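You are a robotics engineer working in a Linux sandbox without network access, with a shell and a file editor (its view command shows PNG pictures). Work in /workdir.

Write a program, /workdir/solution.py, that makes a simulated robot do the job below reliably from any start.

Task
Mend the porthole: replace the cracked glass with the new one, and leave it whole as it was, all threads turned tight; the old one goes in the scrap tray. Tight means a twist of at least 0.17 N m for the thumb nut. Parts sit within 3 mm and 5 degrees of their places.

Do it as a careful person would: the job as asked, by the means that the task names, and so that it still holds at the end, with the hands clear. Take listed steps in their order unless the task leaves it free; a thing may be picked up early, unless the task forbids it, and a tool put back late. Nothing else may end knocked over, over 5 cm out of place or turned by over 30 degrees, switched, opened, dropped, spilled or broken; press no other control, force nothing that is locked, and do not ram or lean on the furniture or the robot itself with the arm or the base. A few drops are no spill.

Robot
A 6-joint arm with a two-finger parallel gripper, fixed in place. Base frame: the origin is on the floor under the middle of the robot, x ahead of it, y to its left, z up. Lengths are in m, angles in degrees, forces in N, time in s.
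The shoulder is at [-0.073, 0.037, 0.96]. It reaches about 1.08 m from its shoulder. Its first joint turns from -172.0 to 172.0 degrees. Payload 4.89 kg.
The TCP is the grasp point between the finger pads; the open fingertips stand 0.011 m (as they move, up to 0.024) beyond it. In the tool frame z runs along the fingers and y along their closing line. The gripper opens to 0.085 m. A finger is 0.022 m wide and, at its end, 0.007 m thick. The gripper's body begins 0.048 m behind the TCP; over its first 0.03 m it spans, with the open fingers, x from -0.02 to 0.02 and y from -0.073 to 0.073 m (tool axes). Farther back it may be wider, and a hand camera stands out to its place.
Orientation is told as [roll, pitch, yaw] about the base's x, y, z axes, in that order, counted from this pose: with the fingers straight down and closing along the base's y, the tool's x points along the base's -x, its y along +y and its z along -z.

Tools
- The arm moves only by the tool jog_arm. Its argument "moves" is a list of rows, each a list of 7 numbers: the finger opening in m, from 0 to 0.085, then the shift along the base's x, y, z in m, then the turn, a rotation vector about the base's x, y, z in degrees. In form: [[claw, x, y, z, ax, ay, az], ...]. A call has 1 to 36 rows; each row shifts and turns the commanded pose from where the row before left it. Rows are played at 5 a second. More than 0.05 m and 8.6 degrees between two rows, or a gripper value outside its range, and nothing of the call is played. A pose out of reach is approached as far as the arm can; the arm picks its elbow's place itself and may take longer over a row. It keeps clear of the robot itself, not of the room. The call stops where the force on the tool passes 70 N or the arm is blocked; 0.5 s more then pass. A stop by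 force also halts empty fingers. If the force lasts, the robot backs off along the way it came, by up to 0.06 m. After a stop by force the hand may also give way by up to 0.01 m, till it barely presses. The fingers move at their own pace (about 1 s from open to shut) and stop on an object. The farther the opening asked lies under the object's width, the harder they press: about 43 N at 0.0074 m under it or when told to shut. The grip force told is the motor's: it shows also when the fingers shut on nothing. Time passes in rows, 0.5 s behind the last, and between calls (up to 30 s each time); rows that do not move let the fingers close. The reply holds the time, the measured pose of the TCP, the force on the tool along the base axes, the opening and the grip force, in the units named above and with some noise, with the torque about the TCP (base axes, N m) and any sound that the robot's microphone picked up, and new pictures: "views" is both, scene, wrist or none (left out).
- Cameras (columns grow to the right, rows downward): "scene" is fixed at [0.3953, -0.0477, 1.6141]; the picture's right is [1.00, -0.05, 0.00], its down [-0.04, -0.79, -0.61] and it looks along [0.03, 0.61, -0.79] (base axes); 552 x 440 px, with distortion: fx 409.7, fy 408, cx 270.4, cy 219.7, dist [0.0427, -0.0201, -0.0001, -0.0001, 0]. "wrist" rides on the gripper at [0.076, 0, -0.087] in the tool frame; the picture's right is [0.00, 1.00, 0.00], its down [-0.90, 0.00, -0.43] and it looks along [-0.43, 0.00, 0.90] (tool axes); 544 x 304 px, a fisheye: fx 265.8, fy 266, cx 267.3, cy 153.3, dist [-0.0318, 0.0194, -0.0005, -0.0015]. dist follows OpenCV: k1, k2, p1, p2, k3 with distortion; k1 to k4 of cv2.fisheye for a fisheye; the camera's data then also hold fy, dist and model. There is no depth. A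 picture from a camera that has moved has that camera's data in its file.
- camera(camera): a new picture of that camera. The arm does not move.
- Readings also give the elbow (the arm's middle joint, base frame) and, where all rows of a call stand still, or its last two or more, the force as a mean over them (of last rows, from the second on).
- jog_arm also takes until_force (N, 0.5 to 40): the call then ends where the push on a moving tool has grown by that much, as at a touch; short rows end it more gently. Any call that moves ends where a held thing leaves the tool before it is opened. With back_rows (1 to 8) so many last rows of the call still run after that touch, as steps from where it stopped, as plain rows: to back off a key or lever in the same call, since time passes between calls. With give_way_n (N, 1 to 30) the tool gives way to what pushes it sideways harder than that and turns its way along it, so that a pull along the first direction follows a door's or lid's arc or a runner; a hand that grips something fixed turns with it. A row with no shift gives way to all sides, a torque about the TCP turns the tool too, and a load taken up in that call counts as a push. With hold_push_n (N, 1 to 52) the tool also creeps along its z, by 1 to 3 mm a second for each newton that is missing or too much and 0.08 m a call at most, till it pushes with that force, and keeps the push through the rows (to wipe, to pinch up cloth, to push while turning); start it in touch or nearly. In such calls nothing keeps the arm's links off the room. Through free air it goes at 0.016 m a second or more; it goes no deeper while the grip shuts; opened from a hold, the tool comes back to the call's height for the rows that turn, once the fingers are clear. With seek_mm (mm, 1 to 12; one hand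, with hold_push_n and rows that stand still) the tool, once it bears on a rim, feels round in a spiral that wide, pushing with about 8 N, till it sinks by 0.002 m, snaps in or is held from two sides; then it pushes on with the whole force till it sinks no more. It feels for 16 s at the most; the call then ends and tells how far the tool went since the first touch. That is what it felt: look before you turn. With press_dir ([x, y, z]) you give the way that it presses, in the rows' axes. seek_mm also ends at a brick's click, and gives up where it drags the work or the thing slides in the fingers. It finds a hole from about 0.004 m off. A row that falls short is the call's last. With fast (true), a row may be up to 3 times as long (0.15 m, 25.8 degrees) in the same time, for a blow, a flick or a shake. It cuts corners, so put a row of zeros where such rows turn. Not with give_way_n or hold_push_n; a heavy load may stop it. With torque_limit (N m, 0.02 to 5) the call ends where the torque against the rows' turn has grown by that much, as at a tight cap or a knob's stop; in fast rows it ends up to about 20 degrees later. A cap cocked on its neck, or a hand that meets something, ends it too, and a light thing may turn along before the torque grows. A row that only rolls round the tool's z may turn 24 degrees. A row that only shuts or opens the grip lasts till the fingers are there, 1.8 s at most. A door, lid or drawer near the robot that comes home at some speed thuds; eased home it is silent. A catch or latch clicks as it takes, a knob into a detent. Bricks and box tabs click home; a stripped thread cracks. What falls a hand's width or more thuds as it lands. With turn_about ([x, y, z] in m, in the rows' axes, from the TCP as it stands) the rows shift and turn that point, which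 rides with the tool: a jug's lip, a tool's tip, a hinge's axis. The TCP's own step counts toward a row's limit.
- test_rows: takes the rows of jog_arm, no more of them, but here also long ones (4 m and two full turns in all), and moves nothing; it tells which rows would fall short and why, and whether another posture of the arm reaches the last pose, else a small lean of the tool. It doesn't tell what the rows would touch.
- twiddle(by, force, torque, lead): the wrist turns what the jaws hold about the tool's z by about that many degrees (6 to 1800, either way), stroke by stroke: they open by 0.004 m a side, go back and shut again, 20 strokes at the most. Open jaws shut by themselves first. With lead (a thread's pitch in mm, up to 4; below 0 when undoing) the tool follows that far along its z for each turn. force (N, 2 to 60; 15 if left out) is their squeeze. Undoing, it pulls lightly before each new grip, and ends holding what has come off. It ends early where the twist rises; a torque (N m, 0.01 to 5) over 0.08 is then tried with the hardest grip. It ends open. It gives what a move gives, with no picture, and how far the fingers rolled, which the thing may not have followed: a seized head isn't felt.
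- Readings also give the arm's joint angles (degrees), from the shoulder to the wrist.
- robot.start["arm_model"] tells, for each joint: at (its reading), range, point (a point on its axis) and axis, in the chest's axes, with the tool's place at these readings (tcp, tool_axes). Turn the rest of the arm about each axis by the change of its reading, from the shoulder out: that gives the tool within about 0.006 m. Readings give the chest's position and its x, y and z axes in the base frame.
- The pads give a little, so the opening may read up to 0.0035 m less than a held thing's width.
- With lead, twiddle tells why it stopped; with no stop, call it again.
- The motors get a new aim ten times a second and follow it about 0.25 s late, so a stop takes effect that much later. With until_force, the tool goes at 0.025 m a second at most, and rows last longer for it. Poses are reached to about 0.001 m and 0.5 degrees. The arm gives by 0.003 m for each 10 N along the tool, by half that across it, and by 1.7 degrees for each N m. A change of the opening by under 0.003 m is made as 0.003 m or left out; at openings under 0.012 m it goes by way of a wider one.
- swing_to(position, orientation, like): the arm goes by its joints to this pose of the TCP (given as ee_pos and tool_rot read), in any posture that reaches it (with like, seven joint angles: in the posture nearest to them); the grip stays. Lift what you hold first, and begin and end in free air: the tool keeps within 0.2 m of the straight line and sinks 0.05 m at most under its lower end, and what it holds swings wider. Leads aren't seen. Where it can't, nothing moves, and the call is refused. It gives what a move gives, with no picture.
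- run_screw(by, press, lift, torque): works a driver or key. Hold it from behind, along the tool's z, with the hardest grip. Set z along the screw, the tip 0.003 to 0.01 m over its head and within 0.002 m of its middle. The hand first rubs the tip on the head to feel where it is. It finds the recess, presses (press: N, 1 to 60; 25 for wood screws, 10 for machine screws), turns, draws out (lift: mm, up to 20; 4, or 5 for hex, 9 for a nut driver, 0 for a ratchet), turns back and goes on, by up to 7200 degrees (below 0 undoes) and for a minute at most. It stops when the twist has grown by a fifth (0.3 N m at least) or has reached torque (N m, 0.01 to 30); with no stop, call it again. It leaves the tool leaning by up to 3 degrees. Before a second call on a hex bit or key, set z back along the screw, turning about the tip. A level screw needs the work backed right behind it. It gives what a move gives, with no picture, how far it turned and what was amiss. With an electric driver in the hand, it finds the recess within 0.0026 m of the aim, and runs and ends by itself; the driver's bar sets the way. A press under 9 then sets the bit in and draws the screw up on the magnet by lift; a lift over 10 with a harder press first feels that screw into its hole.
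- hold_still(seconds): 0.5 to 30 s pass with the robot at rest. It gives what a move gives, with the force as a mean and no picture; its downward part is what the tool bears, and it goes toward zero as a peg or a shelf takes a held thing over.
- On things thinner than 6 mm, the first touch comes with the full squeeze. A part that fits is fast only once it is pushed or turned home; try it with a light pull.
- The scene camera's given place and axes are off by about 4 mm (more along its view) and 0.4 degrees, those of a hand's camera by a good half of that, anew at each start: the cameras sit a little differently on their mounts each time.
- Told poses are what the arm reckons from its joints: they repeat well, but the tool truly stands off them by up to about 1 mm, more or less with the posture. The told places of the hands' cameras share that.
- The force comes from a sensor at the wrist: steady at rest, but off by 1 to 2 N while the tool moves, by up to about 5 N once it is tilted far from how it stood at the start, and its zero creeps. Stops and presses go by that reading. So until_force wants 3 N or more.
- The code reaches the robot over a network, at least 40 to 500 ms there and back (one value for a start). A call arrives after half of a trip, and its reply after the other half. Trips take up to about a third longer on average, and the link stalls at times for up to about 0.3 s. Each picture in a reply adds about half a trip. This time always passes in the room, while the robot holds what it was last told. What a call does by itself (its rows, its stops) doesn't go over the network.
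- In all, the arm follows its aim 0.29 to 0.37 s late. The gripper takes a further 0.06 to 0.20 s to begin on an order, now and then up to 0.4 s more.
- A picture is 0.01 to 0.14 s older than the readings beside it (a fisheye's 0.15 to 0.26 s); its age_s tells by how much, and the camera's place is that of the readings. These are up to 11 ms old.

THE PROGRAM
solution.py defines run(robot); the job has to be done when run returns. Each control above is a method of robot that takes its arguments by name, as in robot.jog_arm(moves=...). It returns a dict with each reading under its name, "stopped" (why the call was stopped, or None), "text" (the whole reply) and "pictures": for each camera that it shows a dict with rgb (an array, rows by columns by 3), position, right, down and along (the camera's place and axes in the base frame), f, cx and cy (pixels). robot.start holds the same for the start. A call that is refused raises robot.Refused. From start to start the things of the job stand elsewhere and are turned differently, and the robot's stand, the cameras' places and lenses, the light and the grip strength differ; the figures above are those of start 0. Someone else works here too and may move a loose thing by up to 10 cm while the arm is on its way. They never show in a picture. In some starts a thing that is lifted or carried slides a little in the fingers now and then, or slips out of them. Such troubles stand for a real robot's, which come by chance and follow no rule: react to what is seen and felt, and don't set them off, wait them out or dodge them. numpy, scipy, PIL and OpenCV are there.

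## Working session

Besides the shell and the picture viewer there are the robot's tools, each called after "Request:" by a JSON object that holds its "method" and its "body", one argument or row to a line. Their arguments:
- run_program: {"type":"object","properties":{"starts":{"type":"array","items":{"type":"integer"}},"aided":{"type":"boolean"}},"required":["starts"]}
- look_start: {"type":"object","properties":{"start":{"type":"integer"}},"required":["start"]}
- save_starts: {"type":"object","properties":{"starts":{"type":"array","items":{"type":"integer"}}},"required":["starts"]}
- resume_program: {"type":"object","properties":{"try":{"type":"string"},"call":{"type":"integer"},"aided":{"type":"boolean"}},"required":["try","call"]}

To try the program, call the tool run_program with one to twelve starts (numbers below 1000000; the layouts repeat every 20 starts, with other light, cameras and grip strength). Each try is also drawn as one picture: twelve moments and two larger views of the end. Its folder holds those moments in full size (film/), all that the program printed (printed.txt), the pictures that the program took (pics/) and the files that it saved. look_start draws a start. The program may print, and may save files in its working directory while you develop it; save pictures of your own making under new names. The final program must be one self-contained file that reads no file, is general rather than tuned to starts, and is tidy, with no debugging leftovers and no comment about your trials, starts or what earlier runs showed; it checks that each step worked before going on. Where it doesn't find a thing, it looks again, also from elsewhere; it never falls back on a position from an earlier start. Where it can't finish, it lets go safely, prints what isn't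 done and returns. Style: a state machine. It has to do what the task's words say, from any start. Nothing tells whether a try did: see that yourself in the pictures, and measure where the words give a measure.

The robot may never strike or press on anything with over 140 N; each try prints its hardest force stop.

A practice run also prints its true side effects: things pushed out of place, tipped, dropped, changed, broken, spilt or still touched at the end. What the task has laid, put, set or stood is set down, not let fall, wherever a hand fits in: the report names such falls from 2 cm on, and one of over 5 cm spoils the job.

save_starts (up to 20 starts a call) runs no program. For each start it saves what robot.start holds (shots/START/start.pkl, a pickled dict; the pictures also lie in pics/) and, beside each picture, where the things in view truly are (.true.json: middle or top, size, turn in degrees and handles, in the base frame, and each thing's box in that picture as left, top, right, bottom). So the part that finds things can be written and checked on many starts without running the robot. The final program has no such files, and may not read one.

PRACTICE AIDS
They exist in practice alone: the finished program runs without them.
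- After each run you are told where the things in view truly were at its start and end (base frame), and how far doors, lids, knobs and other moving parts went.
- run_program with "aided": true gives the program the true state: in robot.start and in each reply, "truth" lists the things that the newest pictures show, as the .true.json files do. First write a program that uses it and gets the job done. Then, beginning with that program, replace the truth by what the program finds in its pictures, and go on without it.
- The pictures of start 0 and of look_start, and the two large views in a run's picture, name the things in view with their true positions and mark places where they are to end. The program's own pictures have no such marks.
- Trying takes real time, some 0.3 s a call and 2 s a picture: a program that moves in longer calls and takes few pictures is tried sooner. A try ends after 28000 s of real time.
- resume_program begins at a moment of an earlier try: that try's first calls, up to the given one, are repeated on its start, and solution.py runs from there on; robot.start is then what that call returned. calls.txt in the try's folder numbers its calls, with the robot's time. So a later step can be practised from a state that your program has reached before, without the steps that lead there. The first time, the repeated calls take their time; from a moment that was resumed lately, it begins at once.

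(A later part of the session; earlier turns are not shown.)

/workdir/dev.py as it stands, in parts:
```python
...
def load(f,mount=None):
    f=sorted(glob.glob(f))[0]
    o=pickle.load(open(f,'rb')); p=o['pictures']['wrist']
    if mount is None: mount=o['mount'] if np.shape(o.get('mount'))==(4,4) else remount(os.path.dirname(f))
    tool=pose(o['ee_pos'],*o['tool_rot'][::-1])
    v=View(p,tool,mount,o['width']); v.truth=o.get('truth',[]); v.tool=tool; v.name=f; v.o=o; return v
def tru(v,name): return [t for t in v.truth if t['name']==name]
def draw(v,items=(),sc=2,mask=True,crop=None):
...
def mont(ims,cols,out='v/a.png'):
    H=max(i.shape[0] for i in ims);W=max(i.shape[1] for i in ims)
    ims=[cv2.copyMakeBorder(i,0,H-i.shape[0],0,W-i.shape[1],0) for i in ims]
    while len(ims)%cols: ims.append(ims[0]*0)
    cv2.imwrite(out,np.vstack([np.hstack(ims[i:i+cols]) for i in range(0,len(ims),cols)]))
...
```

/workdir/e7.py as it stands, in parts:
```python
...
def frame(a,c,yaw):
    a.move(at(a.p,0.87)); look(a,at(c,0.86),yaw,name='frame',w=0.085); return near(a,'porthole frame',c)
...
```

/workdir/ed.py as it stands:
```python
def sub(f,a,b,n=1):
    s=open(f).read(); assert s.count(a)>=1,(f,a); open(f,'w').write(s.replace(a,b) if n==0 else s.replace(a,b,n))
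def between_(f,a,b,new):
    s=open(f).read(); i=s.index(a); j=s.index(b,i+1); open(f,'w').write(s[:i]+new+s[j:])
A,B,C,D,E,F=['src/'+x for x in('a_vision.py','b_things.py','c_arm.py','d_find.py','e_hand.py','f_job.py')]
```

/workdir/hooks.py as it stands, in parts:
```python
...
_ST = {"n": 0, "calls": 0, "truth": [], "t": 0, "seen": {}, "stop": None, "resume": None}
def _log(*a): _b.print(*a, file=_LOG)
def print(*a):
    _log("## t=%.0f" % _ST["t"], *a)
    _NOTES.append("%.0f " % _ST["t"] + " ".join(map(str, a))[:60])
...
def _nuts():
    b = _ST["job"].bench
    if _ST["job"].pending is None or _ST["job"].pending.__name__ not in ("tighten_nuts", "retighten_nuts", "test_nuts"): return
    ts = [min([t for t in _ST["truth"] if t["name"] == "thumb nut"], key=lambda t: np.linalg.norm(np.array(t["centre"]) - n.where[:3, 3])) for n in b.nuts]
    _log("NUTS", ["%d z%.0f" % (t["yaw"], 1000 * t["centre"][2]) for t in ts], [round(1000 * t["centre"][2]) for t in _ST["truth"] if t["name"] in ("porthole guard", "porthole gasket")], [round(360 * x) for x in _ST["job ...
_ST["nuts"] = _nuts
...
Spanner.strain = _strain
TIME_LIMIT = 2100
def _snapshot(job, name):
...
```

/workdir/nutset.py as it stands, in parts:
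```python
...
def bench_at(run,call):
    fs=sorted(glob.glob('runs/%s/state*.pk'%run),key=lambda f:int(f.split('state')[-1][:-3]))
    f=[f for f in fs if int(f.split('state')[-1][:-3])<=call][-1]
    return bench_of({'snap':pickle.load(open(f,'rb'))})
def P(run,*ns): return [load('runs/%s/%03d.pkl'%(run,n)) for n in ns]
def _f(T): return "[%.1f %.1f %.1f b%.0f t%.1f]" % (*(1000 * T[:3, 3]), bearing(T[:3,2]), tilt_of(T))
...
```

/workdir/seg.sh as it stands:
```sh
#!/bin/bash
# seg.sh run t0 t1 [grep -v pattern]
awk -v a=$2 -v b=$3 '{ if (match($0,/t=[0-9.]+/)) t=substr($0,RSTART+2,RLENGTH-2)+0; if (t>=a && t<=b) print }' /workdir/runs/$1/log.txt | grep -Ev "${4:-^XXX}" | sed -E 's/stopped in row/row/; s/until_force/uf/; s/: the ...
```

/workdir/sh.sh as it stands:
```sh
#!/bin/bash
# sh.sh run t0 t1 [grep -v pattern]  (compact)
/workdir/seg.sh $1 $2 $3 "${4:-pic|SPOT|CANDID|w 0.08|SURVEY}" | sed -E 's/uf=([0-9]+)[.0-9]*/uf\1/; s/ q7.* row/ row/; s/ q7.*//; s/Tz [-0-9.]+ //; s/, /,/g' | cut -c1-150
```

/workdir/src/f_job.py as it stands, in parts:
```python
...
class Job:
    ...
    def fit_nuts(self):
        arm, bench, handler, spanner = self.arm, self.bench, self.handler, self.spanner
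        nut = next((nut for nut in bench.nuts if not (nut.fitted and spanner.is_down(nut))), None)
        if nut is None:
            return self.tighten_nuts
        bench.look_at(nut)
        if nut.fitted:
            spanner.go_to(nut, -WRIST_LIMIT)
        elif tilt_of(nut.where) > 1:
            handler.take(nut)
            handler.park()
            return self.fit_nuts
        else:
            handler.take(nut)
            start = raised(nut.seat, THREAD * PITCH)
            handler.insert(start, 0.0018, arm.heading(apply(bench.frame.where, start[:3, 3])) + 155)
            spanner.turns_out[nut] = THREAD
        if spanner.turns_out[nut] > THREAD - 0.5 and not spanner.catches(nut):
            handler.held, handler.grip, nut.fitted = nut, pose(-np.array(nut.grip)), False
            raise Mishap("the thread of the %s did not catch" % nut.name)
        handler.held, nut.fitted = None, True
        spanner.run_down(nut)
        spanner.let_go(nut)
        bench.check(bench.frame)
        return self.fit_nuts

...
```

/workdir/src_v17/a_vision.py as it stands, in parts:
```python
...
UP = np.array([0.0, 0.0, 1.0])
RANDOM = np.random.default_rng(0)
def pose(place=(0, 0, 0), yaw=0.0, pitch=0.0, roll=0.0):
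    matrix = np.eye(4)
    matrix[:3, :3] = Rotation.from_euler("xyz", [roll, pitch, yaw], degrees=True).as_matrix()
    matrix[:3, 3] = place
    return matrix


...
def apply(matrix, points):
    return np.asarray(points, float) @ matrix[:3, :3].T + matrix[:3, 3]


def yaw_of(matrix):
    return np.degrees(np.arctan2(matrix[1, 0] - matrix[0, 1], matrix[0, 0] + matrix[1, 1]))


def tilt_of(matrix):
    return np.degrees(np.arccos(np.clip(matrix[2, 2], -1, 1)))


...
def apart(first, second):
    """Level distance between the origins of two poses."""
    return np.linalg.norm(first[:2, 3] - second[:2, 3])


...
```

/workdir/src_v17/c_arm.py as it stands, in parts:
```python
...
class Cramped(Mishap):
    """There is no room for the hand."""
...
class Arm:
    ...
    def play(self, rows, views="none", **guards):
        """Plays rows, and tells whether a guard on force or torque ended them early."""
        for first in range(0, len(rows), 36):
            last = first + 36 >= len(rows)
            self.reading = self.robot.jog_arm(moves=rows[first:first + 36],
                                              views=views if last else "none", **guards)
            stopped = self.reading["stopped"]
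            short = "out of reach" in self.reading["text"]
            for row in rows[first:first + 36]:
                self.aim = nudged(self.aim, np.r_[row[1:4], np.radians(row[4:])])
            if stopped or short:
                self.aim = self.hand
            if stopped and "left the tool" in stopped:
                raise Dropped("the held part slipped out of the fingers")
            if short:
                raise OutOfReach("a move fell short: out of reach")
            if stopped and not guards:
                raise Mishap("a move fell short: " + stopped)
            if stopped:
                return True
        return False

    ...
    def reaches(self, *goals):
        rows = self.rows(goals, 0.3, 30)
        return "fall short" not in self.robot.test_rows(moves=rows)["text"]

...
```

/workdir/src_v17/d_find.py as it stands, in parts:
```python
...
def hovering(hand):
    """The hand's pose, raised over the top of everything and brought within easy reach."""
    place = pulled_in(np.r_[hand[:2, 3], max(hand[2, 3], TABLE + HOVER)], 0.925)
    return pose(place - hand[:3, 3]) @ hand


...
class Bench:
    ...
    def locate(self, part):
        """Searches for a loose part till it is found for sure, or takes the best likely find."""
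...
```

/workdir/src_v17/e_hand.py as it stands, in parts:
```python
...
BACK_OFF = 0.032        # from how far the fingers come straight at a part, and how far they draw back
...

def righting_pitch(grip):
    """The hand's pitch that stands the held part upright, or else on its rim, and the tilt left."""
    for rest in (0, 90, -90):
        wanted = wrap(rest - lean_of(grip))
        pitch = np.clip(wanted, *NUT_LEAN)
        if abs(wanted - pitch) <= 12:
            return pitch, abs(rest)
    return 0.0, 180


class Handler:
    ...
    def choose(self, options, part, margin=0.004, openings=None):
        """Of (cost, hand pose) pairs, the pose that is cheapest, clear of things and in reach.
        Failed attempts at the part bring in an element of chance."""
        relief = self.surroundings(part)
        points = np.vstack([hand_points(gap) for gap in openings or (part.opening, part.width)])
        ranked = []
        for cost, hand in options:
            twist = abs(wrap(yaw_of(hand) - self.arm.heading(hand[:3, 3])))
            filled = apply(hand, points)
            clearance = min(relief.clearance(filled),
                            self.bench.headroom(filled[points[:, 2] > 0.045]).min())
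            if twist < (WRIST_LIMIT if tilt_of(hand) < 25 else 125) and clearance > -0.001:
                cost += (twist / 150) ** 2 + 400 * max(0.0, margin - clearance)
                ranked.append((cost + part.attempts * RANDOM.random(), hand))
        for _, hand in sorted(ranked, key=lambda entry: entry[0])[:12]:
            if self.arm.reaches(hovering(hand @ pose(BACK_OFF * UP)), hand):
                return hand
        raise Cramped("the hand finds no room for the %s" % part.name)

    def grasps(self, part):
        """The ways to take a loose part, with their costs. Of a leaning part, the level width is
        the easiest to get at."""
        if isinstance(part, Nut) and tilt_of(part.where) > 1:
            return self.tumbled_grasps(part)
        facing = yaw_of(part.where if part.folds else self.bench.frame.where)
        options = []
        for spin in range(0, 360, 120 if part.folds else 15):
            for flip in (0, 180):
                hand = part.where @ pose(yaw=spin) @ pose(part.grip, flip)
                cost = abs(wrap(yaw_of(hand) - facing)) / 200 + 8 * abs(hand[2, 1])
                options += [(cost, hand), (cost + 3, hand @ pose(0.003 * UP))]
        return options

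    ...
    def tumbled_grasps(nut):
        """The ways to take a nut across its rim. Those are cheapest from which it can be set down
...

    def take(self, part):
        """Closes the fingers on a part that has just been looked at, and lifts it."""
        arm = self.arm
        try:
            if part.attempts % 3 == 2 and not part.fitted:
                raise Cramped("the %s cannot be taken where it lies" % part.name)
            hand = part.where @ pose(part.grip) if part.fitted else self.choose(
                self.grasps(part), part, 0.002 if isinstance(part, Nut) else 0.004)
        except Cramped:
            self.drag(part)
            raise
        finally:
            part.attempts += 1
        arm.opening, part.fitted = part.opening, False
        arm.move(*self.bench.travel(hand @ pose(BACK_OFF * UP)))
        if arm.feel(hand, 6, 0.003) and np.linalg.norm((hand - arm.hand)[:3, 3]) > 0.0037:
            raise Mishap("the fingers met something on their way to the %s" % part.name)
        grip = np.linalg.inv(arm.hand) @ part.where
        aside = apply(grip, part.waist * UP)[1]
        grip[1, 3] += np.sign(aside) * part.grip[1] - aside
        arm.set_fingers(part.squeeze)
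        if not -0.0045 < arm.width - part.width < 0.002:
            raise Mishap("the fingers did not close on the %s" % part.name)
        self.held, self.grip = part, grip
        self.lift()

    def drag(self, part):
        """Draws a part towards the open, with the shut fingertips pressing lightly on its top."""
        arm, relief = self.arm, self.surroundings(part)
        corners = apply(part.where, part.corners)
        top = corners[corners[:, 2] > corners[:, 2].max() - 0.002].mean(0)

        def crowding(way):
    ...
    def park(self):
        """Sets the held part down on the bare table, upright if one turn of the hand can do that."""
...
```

```bash
cd /workdir && ./sh.sh 029_start424 400 665 'pic|SPOT|SURVEY|c[0-9]+ t|CANDID' | cut -c1-200; grep -n 'pic ' runs/029_start424/log.txt | wc -l; awk '/^  c[0-9]+ t=/{split($2,a,"="); t=a[2]} /^  pic/{if (t>615 && t<650) printf "%s@%s ", $2, t}' runs/029_start424/log.txt
```

```text
LOCATE guard [478.1 561.0 740.4 y-1.1 t0.0] err [-0.1,-0.2,0.4] tilt 0
== STATE remove_bezel t=402 call 110
CHOOSE [471.9 680.5 761.0 y-0.5 t0.1]
DROP bezel 13 25 [553.4 638.8 787.2 y-0.5 t0.1]
## t=427 remove bezel: let fall on purpose
== STATE recover t=427 call 117
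== STATE remove_bezel t=433 call 120
LOCATE bezel [552.5 628.9 751.9 y-3.8 t10.7] err [0.4,-1.0,-2.6] tilt 11
CHOOSE [550.6 628.6 773.0 y-3.8 t10.7]
CHOOSE [448.2 704.4 760.9 y-3.8 t0.2]
LOWER bezel 0.2
== STATE remove_bezel t=469 call 132
LOCATE bezel [445.4 704.6 739.8 y-3.9 t0.0] err [0.2,-0.2,0.3] tilt 0
== STATE remove_gasket t=476 call 134
LOCATE gasket [557.9 626.8 740.5 y0.0 t0.0] err [-0.1,-0.2,0.5] tilt 0
== STATE scrap_old_glass t=508 call 141
CHOOSE [596.1 770.7 776.2 y1.4 t8.0]
LOWER cracked glass 0.1
== STATE scrap_old_glass t=546 call 157
LOCATE cracked glass [599.2 770.5 744.6 y0.0 t0.0] err [0.2,-0.5,0.6] tilt 0
== STATE fit_new_glass t=557 call 160
LOCATE new glass [553.4 431.5 746.7 y-179.9 t14.6] err [0.4,-0.6,0.4] tilt 15
CHOOSE [546.1 431.4 774.8 y0.1 t14.6]
JUMP glass [0.551 0.432 0.754] [0.678,0.577,0.825]
SIGHT_GRIP new glass [0.0 -0.0 -29.1 y179.9 t0.1] err [0.3,-0.9,-0.7] tilt 0 -> [-0.1 -0.0 -28.7 y179.9 t0.9] err [0.0,-0.9,-0.3] tilt 0
LOWER new glass 0.5
JUMP glass [0.678 0.577 0.825] [0.677,0.577,0.776]
== STATE fit_gasket t=622 call 177
LOCATE gasket [558.0 626.9 740.1 y0.0 t0.0] err [-0.0,-0.1,0.1] tilt 0
## t=632 fit gasket: the hand finds no room for the gasket
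== STATE recover t=632 call 179
== STATE fit_gasket t=638 call 182
LOCATE gasket [557.7 626.6 740.4 y0.0 t0.0] err [-0.3,-0.4,0.4] tilt 0
## t=646 fit gasket: the hand finds no room for the gasket
== STATE recover t=646 call 184
== STATE fit_gasket t=654 call 187
LOCATE gasket [557.8 626.6 740.2 y0.0 t0.0] err [-0.2,-0.4,0.2] tilt 0
## t=662 fit gasket: the hand finds no room for the gasket
== STATE recover t=662 call 189
326
53@618.1 54@622.3 55@626.9 56@631.5 57@638.2 58@641.0 59@645.7 
```

```bash
cd /workdir && cat > q.py <<'EOF'
from nutset import *
b=bench_at('029_start424',180)
for p in b.parts: print(p.name,_f(p.where) if False else np.round(p.where[:3,3],4),p.fitted)
vs=P('029_start424',55,56)
mont([draw(v,[],mask=False,crop=(b.gasket.where[:3,3],110)) for v in vs],2)
print([(t['name'],t['centre'],t['tilt']) for t in vs[0].truth])
EOF
python3 q.py
```

```text
cracked glass [0.5992 0.7705 0.7446] True
new glass [0.6778 0.5765 0.768 ] True
gasket [0.5579 0.6268 0.7405] False
bezel [0.4454 0.7046 0.7398] False
guard [0.4781 0.561  0.7404] False
first nut [0.5612 0.5764 0.7411] False
second nut [0.5576 0.6243 0.7401] False
third nut [0.5584 0.5289 0.7403] FalseTraceback (most recent call last):
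  File "/workdir/q.py", line 6, in <module>
    print([(t['name'],t['centre'],t['tilt']) for t in vs[0].truth])
                      ~^^^^^^^^^^
KeyError: 'centre'
```

View /workdir/v/a.png

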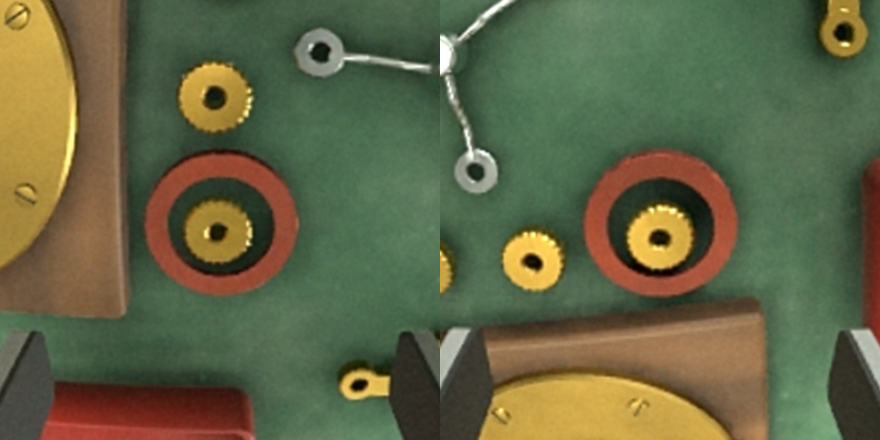

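```bash
cd /workdir && ./sh.sh 029_start432 400 720 'pic|SPOT|SURVEY|c[0-9]+ t' | cut -c1-170; awk '/^  c[0-9]+ t=/{split($2,a,"="); t=a[2]} /^  pic/{if (t>425 && t<630) printf "%s@%s ", $2, t}' runs/029_start432/log.txt; echo; ./sh.sh 031_start470 470 730 'pic|SPOT|SURVEY|CANDID|c[0-9]+ t' | cut -c1-170
```

```text
CANDIDATES bezel r=0.04 [458.1 547.4 747.4 y124.4 t0.0] 0.76 [458.1 547.4 747.4 y124.4 t0.0] 0.76 [458.1 547.4 747.4 y4.4 t0.0] 0.76
LOCATE bezel [458.1 547.4 747.4 y4.4 t0.0] err [-0.2,0.2,-0.1] tilt 0
== STATE scrap_old_glass t=404 call 122
CHOOSE [618.6 616.4 773.0 y-6.7 t0.0]
DROP cracked glass 12 22 [629.5 533.7 778.9 y-1.4 t0.3]
## t=428 scrap old glass: let fall on purpose
== STATE recover t=428 call 130
== STATE scrap_old_glass t=433 call 133
CANDIDATES cracked glass r=0.04 [624.0 530.5 752.7 y-138.4 t21.3] 0.32 [625.9 535.5 758.4 y-64.5 t50.1] 0.30 [626.3 529.4 763.9 y-176.8 t32.4] 0.30
CANDIDATES cracked glass r=0.17 [462.2 547.6 749.1 y-43.5 t3.8] 0.63 [622.7 682.0 755.2 y54.7 t42.8] 0.55 [597.5 682.7 758.5 y-149.3 t43.4] 0.54
CANDIDATES cracked glass r=0.04 [459.7 548.8 739.6 y167.2 t6.5] 0.52 [453.2 548.6 746.2 y-90.4 t0.0] 0.48 [453.3 548.6 746.1 y141.9 t0.0] 0.47
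CANDIDATES cracked glass r=0.04 [642.2 692.9 767.3 y-164.4 t50.1] 0.27 [588.9 665.0 761.8 y117.0 t9.7] 0.20 [585.6 662.6 766.2 y-122.3 t0.0] 0.15
CANDIDATES cracked glass r=0.04 [588.4 664.6 761.3 y82.6 t14.3] 0.19 [586.8 662.9 764.0 y-18.2 t29.8] 0.19 [587.9 663.4 758.2 y-160.7 t13.4] 0.18
CANDIDATES cracked glass r=0.42 [460.7 545.6 746.1 y-97.4 t9.9] 0.62 [639.5 423.1 779.1 y1.1 t29.9] 0.61 [657.4 60.6 756.6 y44.0 t48.7] 0.61
CANDIDATES cracked glass r=0.04 [638.6 426.1 775.0 y-154.2 t27.3] 0.51 [638.5 426.1 775.1 y35.9 t27.7] 0.51 [638.1 425.9 775.3 y9.1 t19.1] 0.48
CANDIDATES cracked glass r=0.04 [677.6 23.7 756.0 y-165.9 t45.6] 0.39 [638.8 26.7 759.5 y-1.6 t48.4] 0.33 [641.6 26.8 760.2 y-19.9 t48.0] 0.31
CANDIDATES cracked glass r=0.04 [561.0 24.4 760.5 y47.1 t47.0] 0.35 [574.5 27.3 760.0 y-109.4 t50.9] 0.00 [588.3 56.6 762.7 y-9.8 t55.0] 0.00
CANDIDATES cracked glass r=0.04 [585.4 27.0 760.3 y170.3 t48.8] 0.43 [603.9 26.6 758.4 y-99.9 t49.4] 0.34 [605.2 66.1 772.1 y-94.6 t48.8] 0.20
CANDIDATES cracked glass r=0.04 [847.8 325.5 759.6 y-96.9 t44.9] 0.22 [833.2 372.1 748.5 y101.4 t26.7] 0.16 [830.6 370.3 757.7 y156.6 t32.9] 0.16
LOCATE cracked glass [459.7 548.8 739.6 y1.7 t6.5] err [-164.4,18.8,-18.5] tilt 90
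CHOOSE [442.3 548.3 781.9 y0.0 t0.0]
DRAG cracked glass
## t=543 scrap old glass: the hand finds no room for the cracked glass
== STATE recover t=543 call 163
== STATE scrap_old_glass t=548 call 166
CANDIDATES cracked glass r=0.04 [452.9 548.6 746.0 y19.3 t0.0] 0.47 [452.9 548.6 745.9 y-149.8 t0.0] 0.46 [452.9 548.6 745.7 y-39.6 t0.0] 0.45
CANDIDATES cracked glass r=0.17 [461.3 546.0 746.5 y-141.5 t0.0] 0.54 [461.4 546.0 747.1 y-139.6 t0.0] 0.53 [456.3 544.3 748.6 y166.2 t0.0] 0.42
CANDIDATES cracked glass r=0.04 [460.4 549.1 739.1 y4.1 t6.5] 0.50 [453.4 548.8 745.9 y58.7 t0.0] 0.47 [453.4 548.6 746.0 y-125.7 t0.0] 0.46
CANDIDATES cracked glass r=0.42 [452.2 549.0 740.8 y1.7 t6.9] 0.67 [803.3 306.1 756.4 y-96.8 t46.0] 0.62 [802.8 292.2 757.9 y-55.2 t46.1] 0.62
CANDIDATES cracked glass r=0.04 [814.1 276.2 765.1 y12.3 t50.0] 0.24 [815.5 280.7 758.4 y156.7 t47.1] 0.23 [816.7 286.1 757.5 y133.9 t50.1] 0.20
CANDIDATES cracked glass r=0.04 [844.6 335.2 761.8 y-108.2 t44.7] 0.21 [846.9 379.0 756.4 y-144.0 t33.8] 0.17 [832.8 370.9 748.3 y-3.7 t27.1] 0.14
CANDIDATES cracked glass r=0.04 [583.6 25.4 758.8 y31.6 t50.3] 0.00 [577.9 26.8 761.6 y-68.6 t52.1] 0.00 [562.3 26.3 757.8 y-44.6 t52.5] 0.00
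CANDIDATES cracked glass r=0.04 [680.8 22.0 756.1 y33.4 t48.6] 0.31 [687.5 25.7 745.0 y136.5 t20.2] 0.28 [674.1 21.3 758.1 y44.1 t54.2] 0.00
## t=624 scrap old glass: the cracked glass is not to be found
== STATE recover t=624 call 185
== STATE scrap_old_glass t=631 call 188
CANDIDATES cracked glass r=0.04 [459.9 548.5 740.4 y0.9 t8.5] 0.46 [453.1 549.0 746.1 y159.0 t0.0] 0.46 [453.1 549.0 746.2 y3.3 t0.0] 0.46
CANDIDATES cracked glass r=0.17 [453.9 547.9 745.8 y-16.0 t0.0] 0.51 [461.1 545.8 746.1 y-79.9 t0.0] 0.50 [461.0 545.4 746.1 y116.1 t0.0] 0.50
CANDIDATES cracked glass r=0.04 [454.0 549.2 748.0 y17.6 t4.5] 0.51 [453.8 548.3 748.0 y-29.1 t17.4] 0.50 [453.3 549.0 745.7 y75.5 t0.0] 0.48
CANDIDATES cracked glass r=0.42 [452.4 547.7 738.4 y0.2 t0.0] 0.69 [564.9 54.0 757.0 y-39.0 t46.7] 0.64 [565.2 58.1 753.6 y177.6 t32.6] 0.52
CANDIDATES cracked glass r=0.04 [582.4 25.0 757.7 y-74.1 t49.8] 0.41 [561.7 25.8 756.5 y109.1 t50.8] 0.00 [563.6 66.0 768.7 y-33.7 t52.4] 0.00
CANDIDATES cracked glass r=0.04 [677.5 23.9 756.6 y-34.9 t46.4] 0.38 [633.1 27.2 759.1 y21.5 t47.9] 0.33 [657.5 28.5 763.6 y138.7 t49.7] 0.32
CANDIDATES cracked glass r=0.04 [630.2 26.4 759.8 y-94.9 t49.2] 0.32 [596.3 25.2 757.3 y-25.8 t49.4] 0.32 [603.2 25.7 757.5 y-126.6 t50.2] 0.31
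CANDIDATES cracked glass r=0.04 [795.4 534.6 758.5 y166.9 t49.4] 0.35 [796.7 520.6 757.0 y108.2 t49.7] 0.34 [797.0 499.8 757.6 y32.7 t50.1] 0.34
## t=708 scrap old glass: the cracked glass is not to be found
== STATE recover t=708 call 207
== STATE scrap_old_glass t=714 call 210
34@432.7 35@435.1 36@437.9 37@441.8 38@445.4 39@448.9 40@452.4 41@458.6 42@462.8 43@466.9 44@471.2 45@474.1 46@478.4 47@483.8 48@485.9 49@488.3 50@494.9 51@498.7 52@503.3 53@507.5 54@510.8 55@514.7 56@517.4 57@521.6 58@526.2 59@530.1 60@548.0 61@550.7 62@553.5 63@557.8 64@561.4 65@564.8 66@568.3 67@574.3 68@578.6 69@583.9 70@586.2 71@588.6 72@596.0 73@600.2 74@603.5 75@607.3 76@612.2 77@616.5 78@620.0 79@624.2 
LOCATE cracked glass [572.3 670.7 744.4 y0.0 t0.0] err [0.3,-0.3,0.4] tilt 0
== STATE fit_new_glass t=475 call 142
LOCATE cracked glass [572.3 670.6 744.5 y0.0 t0.0] err [0.3,-0.4,0.5] tilt 0
CHOOSE [572.3 670.6 773.5 y0.0 t0.0]
## t=497 fit new glass: the held part slipped out of the fingers
== STATE recover t=497 call 150
== STATE fit_new_glass t=502 call 153
LOCATE cracked glass [643.0 583.1 740.4 y0.0 t0.0] err [0.0,0.1,0.4] tilt 0
CHOOSE [643.0 583.1 769.4 y-45.0 t0.0]
## t=518 fit new glass: the fingers did not close on the cracked glass
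== STATE recover t=518 call 159
== STATE fit_new_glass t=524 call 162
LOCATE cracked glass [692.5 582.7 740.8 y0.0 t0.0] err [-0.5,-0.3,0.8] tilt 0
CHOOSE [692.5 582.7 781.0 y80.0 t0.0]
DRAG cracked glass
## t=561 fit new glass: the cracked glass cannot be taken where it lies
== STATE recover t=561 call 174
== STATE fit_new_glass t=567 call 177
LOCATE cracked glass [692.3 583.1 740.8 y0.0 t0.0] err [-0.7,0.1,0.8] tilt 0
CHOOSE [692.3 583.1 769.8 y90.0 t0.0]
## t=585 fit new glass: the held part slipped out of the fingers
== STATE recover t=585 call 185
== STATE fit_new_glass t=591 call 188
LOCATE cracked glass [683.7 555.3 756.4 y83.7 t35.1] err [0.2,-0.2,1.0] tilt 36
CHOOSE [680.8 546.9 808.7 y0.0 t0.0]
DRAG cracked glass
## t=714 fit new glass: the hand finds no room for the cracked glass
== STATE recover t=714 call 232
== STATE fit_new_glass t=718 call 235
```

```bash
cd /workdir && cat > q.py <<'EOF'
from nutset import *
vs=P('029_start432',36,37,39)
t=tru(vs[0],'cracked glass')[0]; print(t)
mont([draw(v,[],mask=False,crop=(t['centre'],90)) for v in vs],3)
EOF
python3 q.py; ./sh.sh 031_start470 480 600 'pic|SPOT|SURVEY|CANDID|w 0.08' | cut -c1-170; grep -h "stand\|slip\|left the" runs/031_start470/calls.txt | head -3 | cut -c1-200
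```

```text
{'name': 'cracked glass', 'centre': [0.625, 0.53, 0.766], 'size': [0.052, 0.052, 0.016], 'yaw': 176.0, 'tilt': 90, 'foot_top_z': [0.737, 0.795]}
LOCATE cracked glass [572.3 670.6 744.5 y0.0 t0.0] err [0.3,-0.4,0.5] tilt 0
CHOOSE [572.3 670.6 773.5 y0.0 t0.0]
  c146 t=484.0 n=4  [0.572,0.6705,0.8048] [0.1,-0.2,0.1] F [-1.0,-1.3,-0.6] w 0.0663 0.0
  c147 t=487.0 n=11 uf6 [0.5727,0.6705,0.7736] [0.1,-0.2,0.1] F [-0.2,-1.1,0.3] w 0.0663 0.0
  c148 t=488.9 n=1  [0.5729,0.6707,0.7741] [0.2,0.4,0.1] F [0.3,-0.8,0.1] w 0.052 33.1
  c149 t=490.2 n=3 uf9 [0.5729,0.6705,0.7807] [0.2,0.5,0.1] F [0.6,-1.5,-0.5] w 0.052 32.8
  c150 t=496.8 n=25 uf7 [0.6401,0.5663,0.8085] [0.0,0.2,-3.4] F [-0.6,-0.2,-0.5] w 0.0432 0.0 row 13: the held thing left the 
## t=497 fit new glass: the held part slipped out of the fingers
== STATE recover t=497 call 150
  c151 t=498.3 n=1  [0.6402,0.5662,0.8085] [0.0,0.2,-3.4] F [-0.6,0.1,-0.6] w 0.0551 0.2
  c152 t=499.6 n=3  [0.6403,0.5661,0.8405] [0.0,0.2,-3.4] F [-0.1,-1.1,-0.4] w 0.0551 0.1
== STATE fit_new_glass t=502 call 153
LOCATE cracked glass [643.0 583.1 740.4 y0.0 t0.0] err [0.0,0.1,0.4] tilt 0
CHOOSE [643.0 583.1 769.4 y-45.0 t0.0]
  c157 t=513.5 n=18  [0.6429,0.583,0.801] [0.0,-0.1,-45.0] F [-0.6,-1.1,-0.4] w 0.066 0.1
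  c158 t=516.5 n=11 uf6 [0.6433,0.584,0.7724] [0.4,-0.2,-44.9] F [-1.5,0.1,5.2] w 0.0668 1.5
  c159 t=517.8 n=1  [0.6441,0.5846,0.777] [1.0,-0.5,-44.9] F [0.7,-0.1,13.3] w 0.0437 2.5
## t=518 fit new glass: the fingers did not close on the cracked glass
== STATE recover t=518 call 159
  c160 t=519.3 n=1  [0.644,0.5844,0.7765] [1.1,-0.5,-44.8] F [-0.1,-1.4,-0.2] w 0.0556 0.2
  c161 t=520.8 n=3  [0.643,0.5835,0.8014] [0.1,0.0,-44.8] F [-0.9,-1.2,-0.5] w 0.0556 0.1
== STATE fit_new_glass t=524 call 162
LOCATE cracked glass [692.5 582.7 740.8 y0.0 t0.0] err [-0.5,-0.3,0.8] tilt 0
CHOOSE [692.5 582.7 781.0 y80.0 t0.0]
  c171 t=553.7 n=4  [0.6927,0.5826,0.7929] [0.0,0.1,80.1] F [-0.3,-1.1,-0.2] w 0.0 21.1
  c172 t=557.5 n=18 uf4 [0.6928,0.5827,0.7797] [0.0,0.1,80.2] F [-1.0,-0.9,0.8] w 0.0 25.0 row 16
  c173 t=560.1 n=9 uf7 [0.6808,0.6052,0.7796] [0.0,0.1,80.1] F [-0.2,-2.1,0.2] w 0.0 25.1
  c174 t=561.0 n=1  [0.6805,0.605,0.7995] [0.0,0.1,80.2] F [-0.2,-0.7,-1.1] w 0.0 24.8
DRAG cracked glass
## t=561 fit new glass: the cracked glass cannot be taken where it lies
== STATE recover t=561 call 174
  c175 t=562.3 n=1  [0.6806,0.605,0.7996] [0.0,0.1,80.2] F [0.0,-0.5,-1.3] w 0.012 0.1
  c176 t=563.7 n=3  [0.6806,0.6051,0.832] [0.0,0.1,80.2] F [-0.7,-1.0,-0.7] w 0.012 0.0
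== STATE fit_new_glass t=567 call 177
LOCATE cracked glass [692.3 583.1 740.8 y0.0 t0.0] err [-0.7,0.1,0.8] tilt 0
CHOOSE [692.3 583.1 769.8 y90.0 t0.0]
  c181 t=576.8 n=4  [0.6926,0.5827,0.8016] [-0.1,-0.2,89.7] F [-0.9,-0.3,-0.1] w 0.066 0.0
  c182 t=579.8 n=11 uf6 [0.6921,0.5828,0.7696] [0.0,0.4,90.1] F [-0.3,-0.4,0.2] w 0.066 0.2
  c183 t=581.1 n=1  [0.6922,0.5827,0.7699] [-0.1,0.4,90.1] F [0.0,-0.8,0.5] w 0.052 27.5
  c184 t=582.4 n=3 uf9 [0.6922,0.5828,0.7765] [0.0,0.4,90.1] F [-0.5,-1.0,-1.7] w 0.052 26.9
  c185 t=585.0 n=20 uf7 [0.6951,0.5599,0.8036] [-0.1,0.2,71.1] F [-0.7,-0.5,-0.4] w 0.0429 0.1 row 5: the held thing left the
## t=585 fit new glass: the held part slipped out of the fingers
== STATE recover t=585 call 185
  c186 t=586.1 n=1  [0.6951,0.5599,0.8037] [-0.1,0.2,71.1] F [-0.8,-0.5,-0.4] w 0.0551 0.2
  c187 t=587.4 n=3  [0.6952,0.5599,0.836] [-0.1,0.2,71.1] F [-0.3,-0.9,-0.9] w 0.0551 0.0
== STATE fit_new_glass t=591 call 188
```

View /workdir/v/a.png

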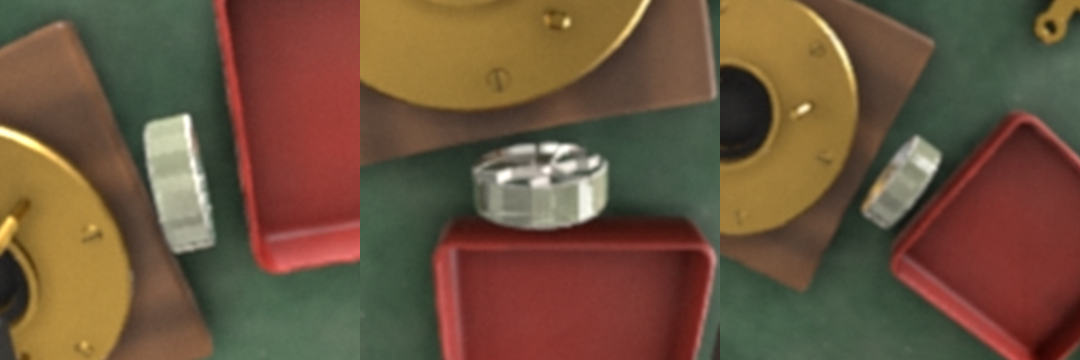

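```bash
cd /workdir && python3 - <<'EOF'
from ed import *
sub(C,'''            if stopped and not guards:''','''            if stopped and (not guards or "blocked" in stopped):''')
sub(E,'''        for _, hand in sorted(ranked, key=lambda entry: entry[0])[:12]:
            if self.arm.reaches(hovering(hand @ pose(BACK_OFF * UP)), hand):
                return hand
        raise Cramped''','''        hands = [hand for _, hand in sorted(ranked, key=lambda entry: entry[0])]
        for _ in range(12):
            if not hands:
                break
            hand = hands.pop(0)
            if self.arm.reaches(hovering(hand @ pose(BACK_OFF * UP)), hand):
                return hand
            hands = [other for other in hands if stretch(other) < max(stretch(hand) - 0.005, 0.9)]
        raise Cramped''')
sub(E,'''def righting_pitch(grip):''','''def stretch(hand):
    """How far from the robot the wrist is at a pose of the hand."""
    return np.linalg.norm(apply(hand, 0.2 * UP)[:2])


def righting_pitch(grip):''')
sub(E,'''        the easiest to get at."""
        if isinstance(part, Nut) and tilt_of(part.where) > 1:
            return self.tumbled_grasps(part)
        facing = yaw_of(part.where if part.folds else self.bench.frame.where)
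        options = []
''','''        the easiest to get at. An upright nut is taken aslant only for want of room or reach."""
        options = []
        if isinstance(part, Nut):
            options = [(cost + 6, hand) for cost, hand in self.tumbled_grasps(part)]
            if tilt_of(part.where) > 1:
                return options
        facing = yaw_of(part.where if part.folds else self.bench.frame.where)
''')
between_(E,'    def take(self, part):','        arm.opening, part.fitted = part.opening, False','''    def take(self, part):
        """Takes a part that has just been looked at. Where that cannot be done, or keeps failing,
        it is given more room for the next attempt."""
        try:
            if part.attempts % 3 == 2 and not part.fitted:
                raise Cramped("the %s cannot be taken where it lies" % part.name)
            self.grasp(part)
        except Cramped:
            self.make_room(part)
            raise
        finally:
            part.attempts += 1

    def make_room(self, part):
        """By turns, draws the part towards the open or puts a loose neighbour elsewhere."""
        near = [other for other in self.bench.parts
                if other is not part and not other.fitted and other.where is not None
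                and apart(other.where, part.where) < other.radius + part.radius + 0.008]
        if near and part.attempts % 2:
            other = near[RANDOM.integers(len(near))]
            self.bench.locate(other)
            self.grasp(other)
            self.park()
        else:
            self.drag(part)

    def grasp(self, part):
        """Closes the fingers on a part, and lifts it."""
        arm = self.arm
        hand = part.where @ pose(part.grip) if part.fitted else self.choose(
            self.grasps(part), part, 0.002 if isinstance(part, Nut) else 0.004)
''')
sub(F,'''        elif tilt_of(nut.where) > 1:
            handler.take(nut)
            handler.park()
            return self.fit_nuts
        else:
            handler.take(nut)
''','''        else:
            handler.take(nut)
            if max(tilt_of(nut.where), tilt_of(handler.grip)) > 2:
                handler.park()
                return self.fit_nuts
''')
EOF
grep -n "def apart" -A4 src/a_vision.py; grep -n "def finger_reach" -A14 src/a_vision.py; python3 - <<'EOF'
import pickle,glob
s=pickle.load(open(glob.glob('/workdir/shots/*/start.pkl')[0],'rb')); print(s['arm_model'])
EOF
```

```text
49:def apart(first, second):
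50-    """Level distance between the origins of two poses."""
51-    return np.linalg.norm(first[:2, 3] - second[:2, 3])
52-
53-
58:def finger_reach(opening):
59-    """How far the fingertips stand beyond the TCP."""
60-    return np.sqrt(0.0575 ** 2 - (opening / 2 - 0.0055) ** 2) - 0.033
61-
62-
63-# ---------------------------------------------------------------------------------------------
64-# Pictures
65-# ---------------------------------------------------------------------------------------------
66-EDGE, HOLE, RIDGE, BRASS, GREY, RED, WOOD, GREEN = range(8)
67-HUES = {  # log(R / G) and log(G / B), with their spreads
68-    BRASS: (0.25, 0.92, 0.17, 0.30),
69-    GREY: (0.0, 0.06, 0.12, 0.16),
70-    RED: (0.90, 0.17, 0.32, 0.25),
71-    WOOD: (0.33, 0.32, 0.16, 0.18),
72-    GREEN: (-0.33, 0.24, 0.19, 0.20),
{'at': [31.67, 10.73, 0.0, 100.19, 110.95, 90.01, 31.61], 'range': [[-170.0, 170.0], [-95.0, 112.0], [0.0, 0.0], [2.0, 164.0], [-66.0, 273.0], [-170.0, 170.0], [-175.0, 175.0]], 'point': [[0.06, 0.0, 0.0], [-0.0125, 0.1174, 0.0], [-0.0125, 0.1174, 0.0], [0.1237, 0.0475, 0.4176], [0.4353, 0.2397, 0.2776], [0.3686, 0.3478, 0.2776], [0.4538, 0.4003, 0.1777]], 'axis': [[0.0, 0.0, 1.0], [-0.525, 0.8511, 0.0], [0.0, 0.0, 0.0], [-0.525, 0.8511, 0.0], [0.525, -0.8511, 0.0], [-0.8511, -0.525, -0.0005], [0.0006, 0.0001, -1.0]], 'slides': [False, False, False, False, False, False, False], 'tcp': [0.4539, 0.4004, 0.0356], 'tool_axes': [[-1.0, -0.0011, -0.0006], [-0.0011, 1.0, 0.0001], [0.0006, 0.0001, -1.0]]}
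```

```bash
cd /workdir && sed -i 's/apply(hand, 0.2 \* UP)\[:2\]/apply(hand, 0.24 * UP)[:2]/' src/e_hand.py && sed -i 's/^TIME_LIMIT = 2100/TIME_LIMIT = 2300/' hooks.py && python3 - <<'EOF'
s=open('/workdir/hooks.py').read()
s=s.replace('''    _log("NUTS", ["%d z%.0f"''','''    _log("NUTS", ["%d z%.0f"''')
s=s.replace('''    b = _ST["job"].bench
    if _ST["job"].pending is None or''','''    b = _ST["job"].bench
    if not [t for t in _ST["truth"] if t["name"] == "thumb nut"]: return
    if _ST["job"].pending is None or''')
open('/workdir/hooks.py','w').write(s)
EOF
bash build.sh; sed -n '/^    def fit_nuts/,$p' src/f_job.py
```

```text
1897 prog.py
    def fit_nuts(self):
        arm, bench, handler, spanner = self.arm, self.bench, self.handler, self.spanner
        nut = next((nut for nut in bench.nuts if not (nut.fitted and spanner.is_down(nut))), None)
        if nut is None:
            return self.tighten_nuts
        bench.look_at(nut)
        if nut.fitted:
            spanner.go_to(nut, -WRIST_LIMIT)
        else:
            handler.take(nut)
            if max(tilt_of(nut.where), tilt_of(handler.grip)) > 2:
                handler.park()
                return self.fit_nuts
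            start = raised(nut.seat, THREAD * PITCH)
            handler.insert(start, 0.0018, arm.heading(apply(bench.frame.where, start[:3, 3])) + 155)
            spanner.turns_out[nut] = THREAD
        if spanner.turns_out[nut] > THREAD - 0.5 and not spanner.catches(nut):
            handler.held, handler.grip, nut.fitted = nut, pose(-np.array(nut.grip)), False
            raise Mishap("the thread of the %s did not catch" % nut.name)
        handler.held, nut.fitted = None, True
        spanner.run_down(nut)
        spanner.let_go(nut)
        bench.check(bench.frame)
        return self.fit_nuts

    def tighten_nuts(self):
        self.spanner.tighten_by_rounds(self.bench.nuts, 35)
        return self.test_nuts

    def test_nuts(self):
        self.bench.check(self.bench.frame)
        self.held_twists = {nut: self.spanner.holding(nut) for nut in self.bench.nuts}
        print("The nuts hold at least %.2f, %.2f and %.2f N m." % tuple(self.held_twists.values()))
        for nut, twist in self.held_twists.items():
            if twist > TIGHT:
                nut.attempts = 0
        return None if min(self.held_twists.values()) > TIGHT else self.retighten_nuts

    def retighten_nuts(self):
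        """A nut that feels firm but does not hold has wedged on the guard. It gets past that
        place while the others are eased, which is done more thoroughly if it has to be repeated."""
        spanner = self.spanner
        weak, *others = sorted(self.held_twists, key=self.held_twists.get)
        more = weak.attempts % 3
        weak.attempts += 1
        for nut in (1 + more) * others:
            spanner.turn(nut, 35)
        spanner.turn(weak, -15 - more * KNURL)
        for nut in more * others:
            spanner.turn(nut, -35, FIRM)
        spanner.tighten_by_rounds([*others, weak], 15)
        return self.test_nuts


def run(robot):
    job = Job(robot)
    job.run(job.find_porthole)
```

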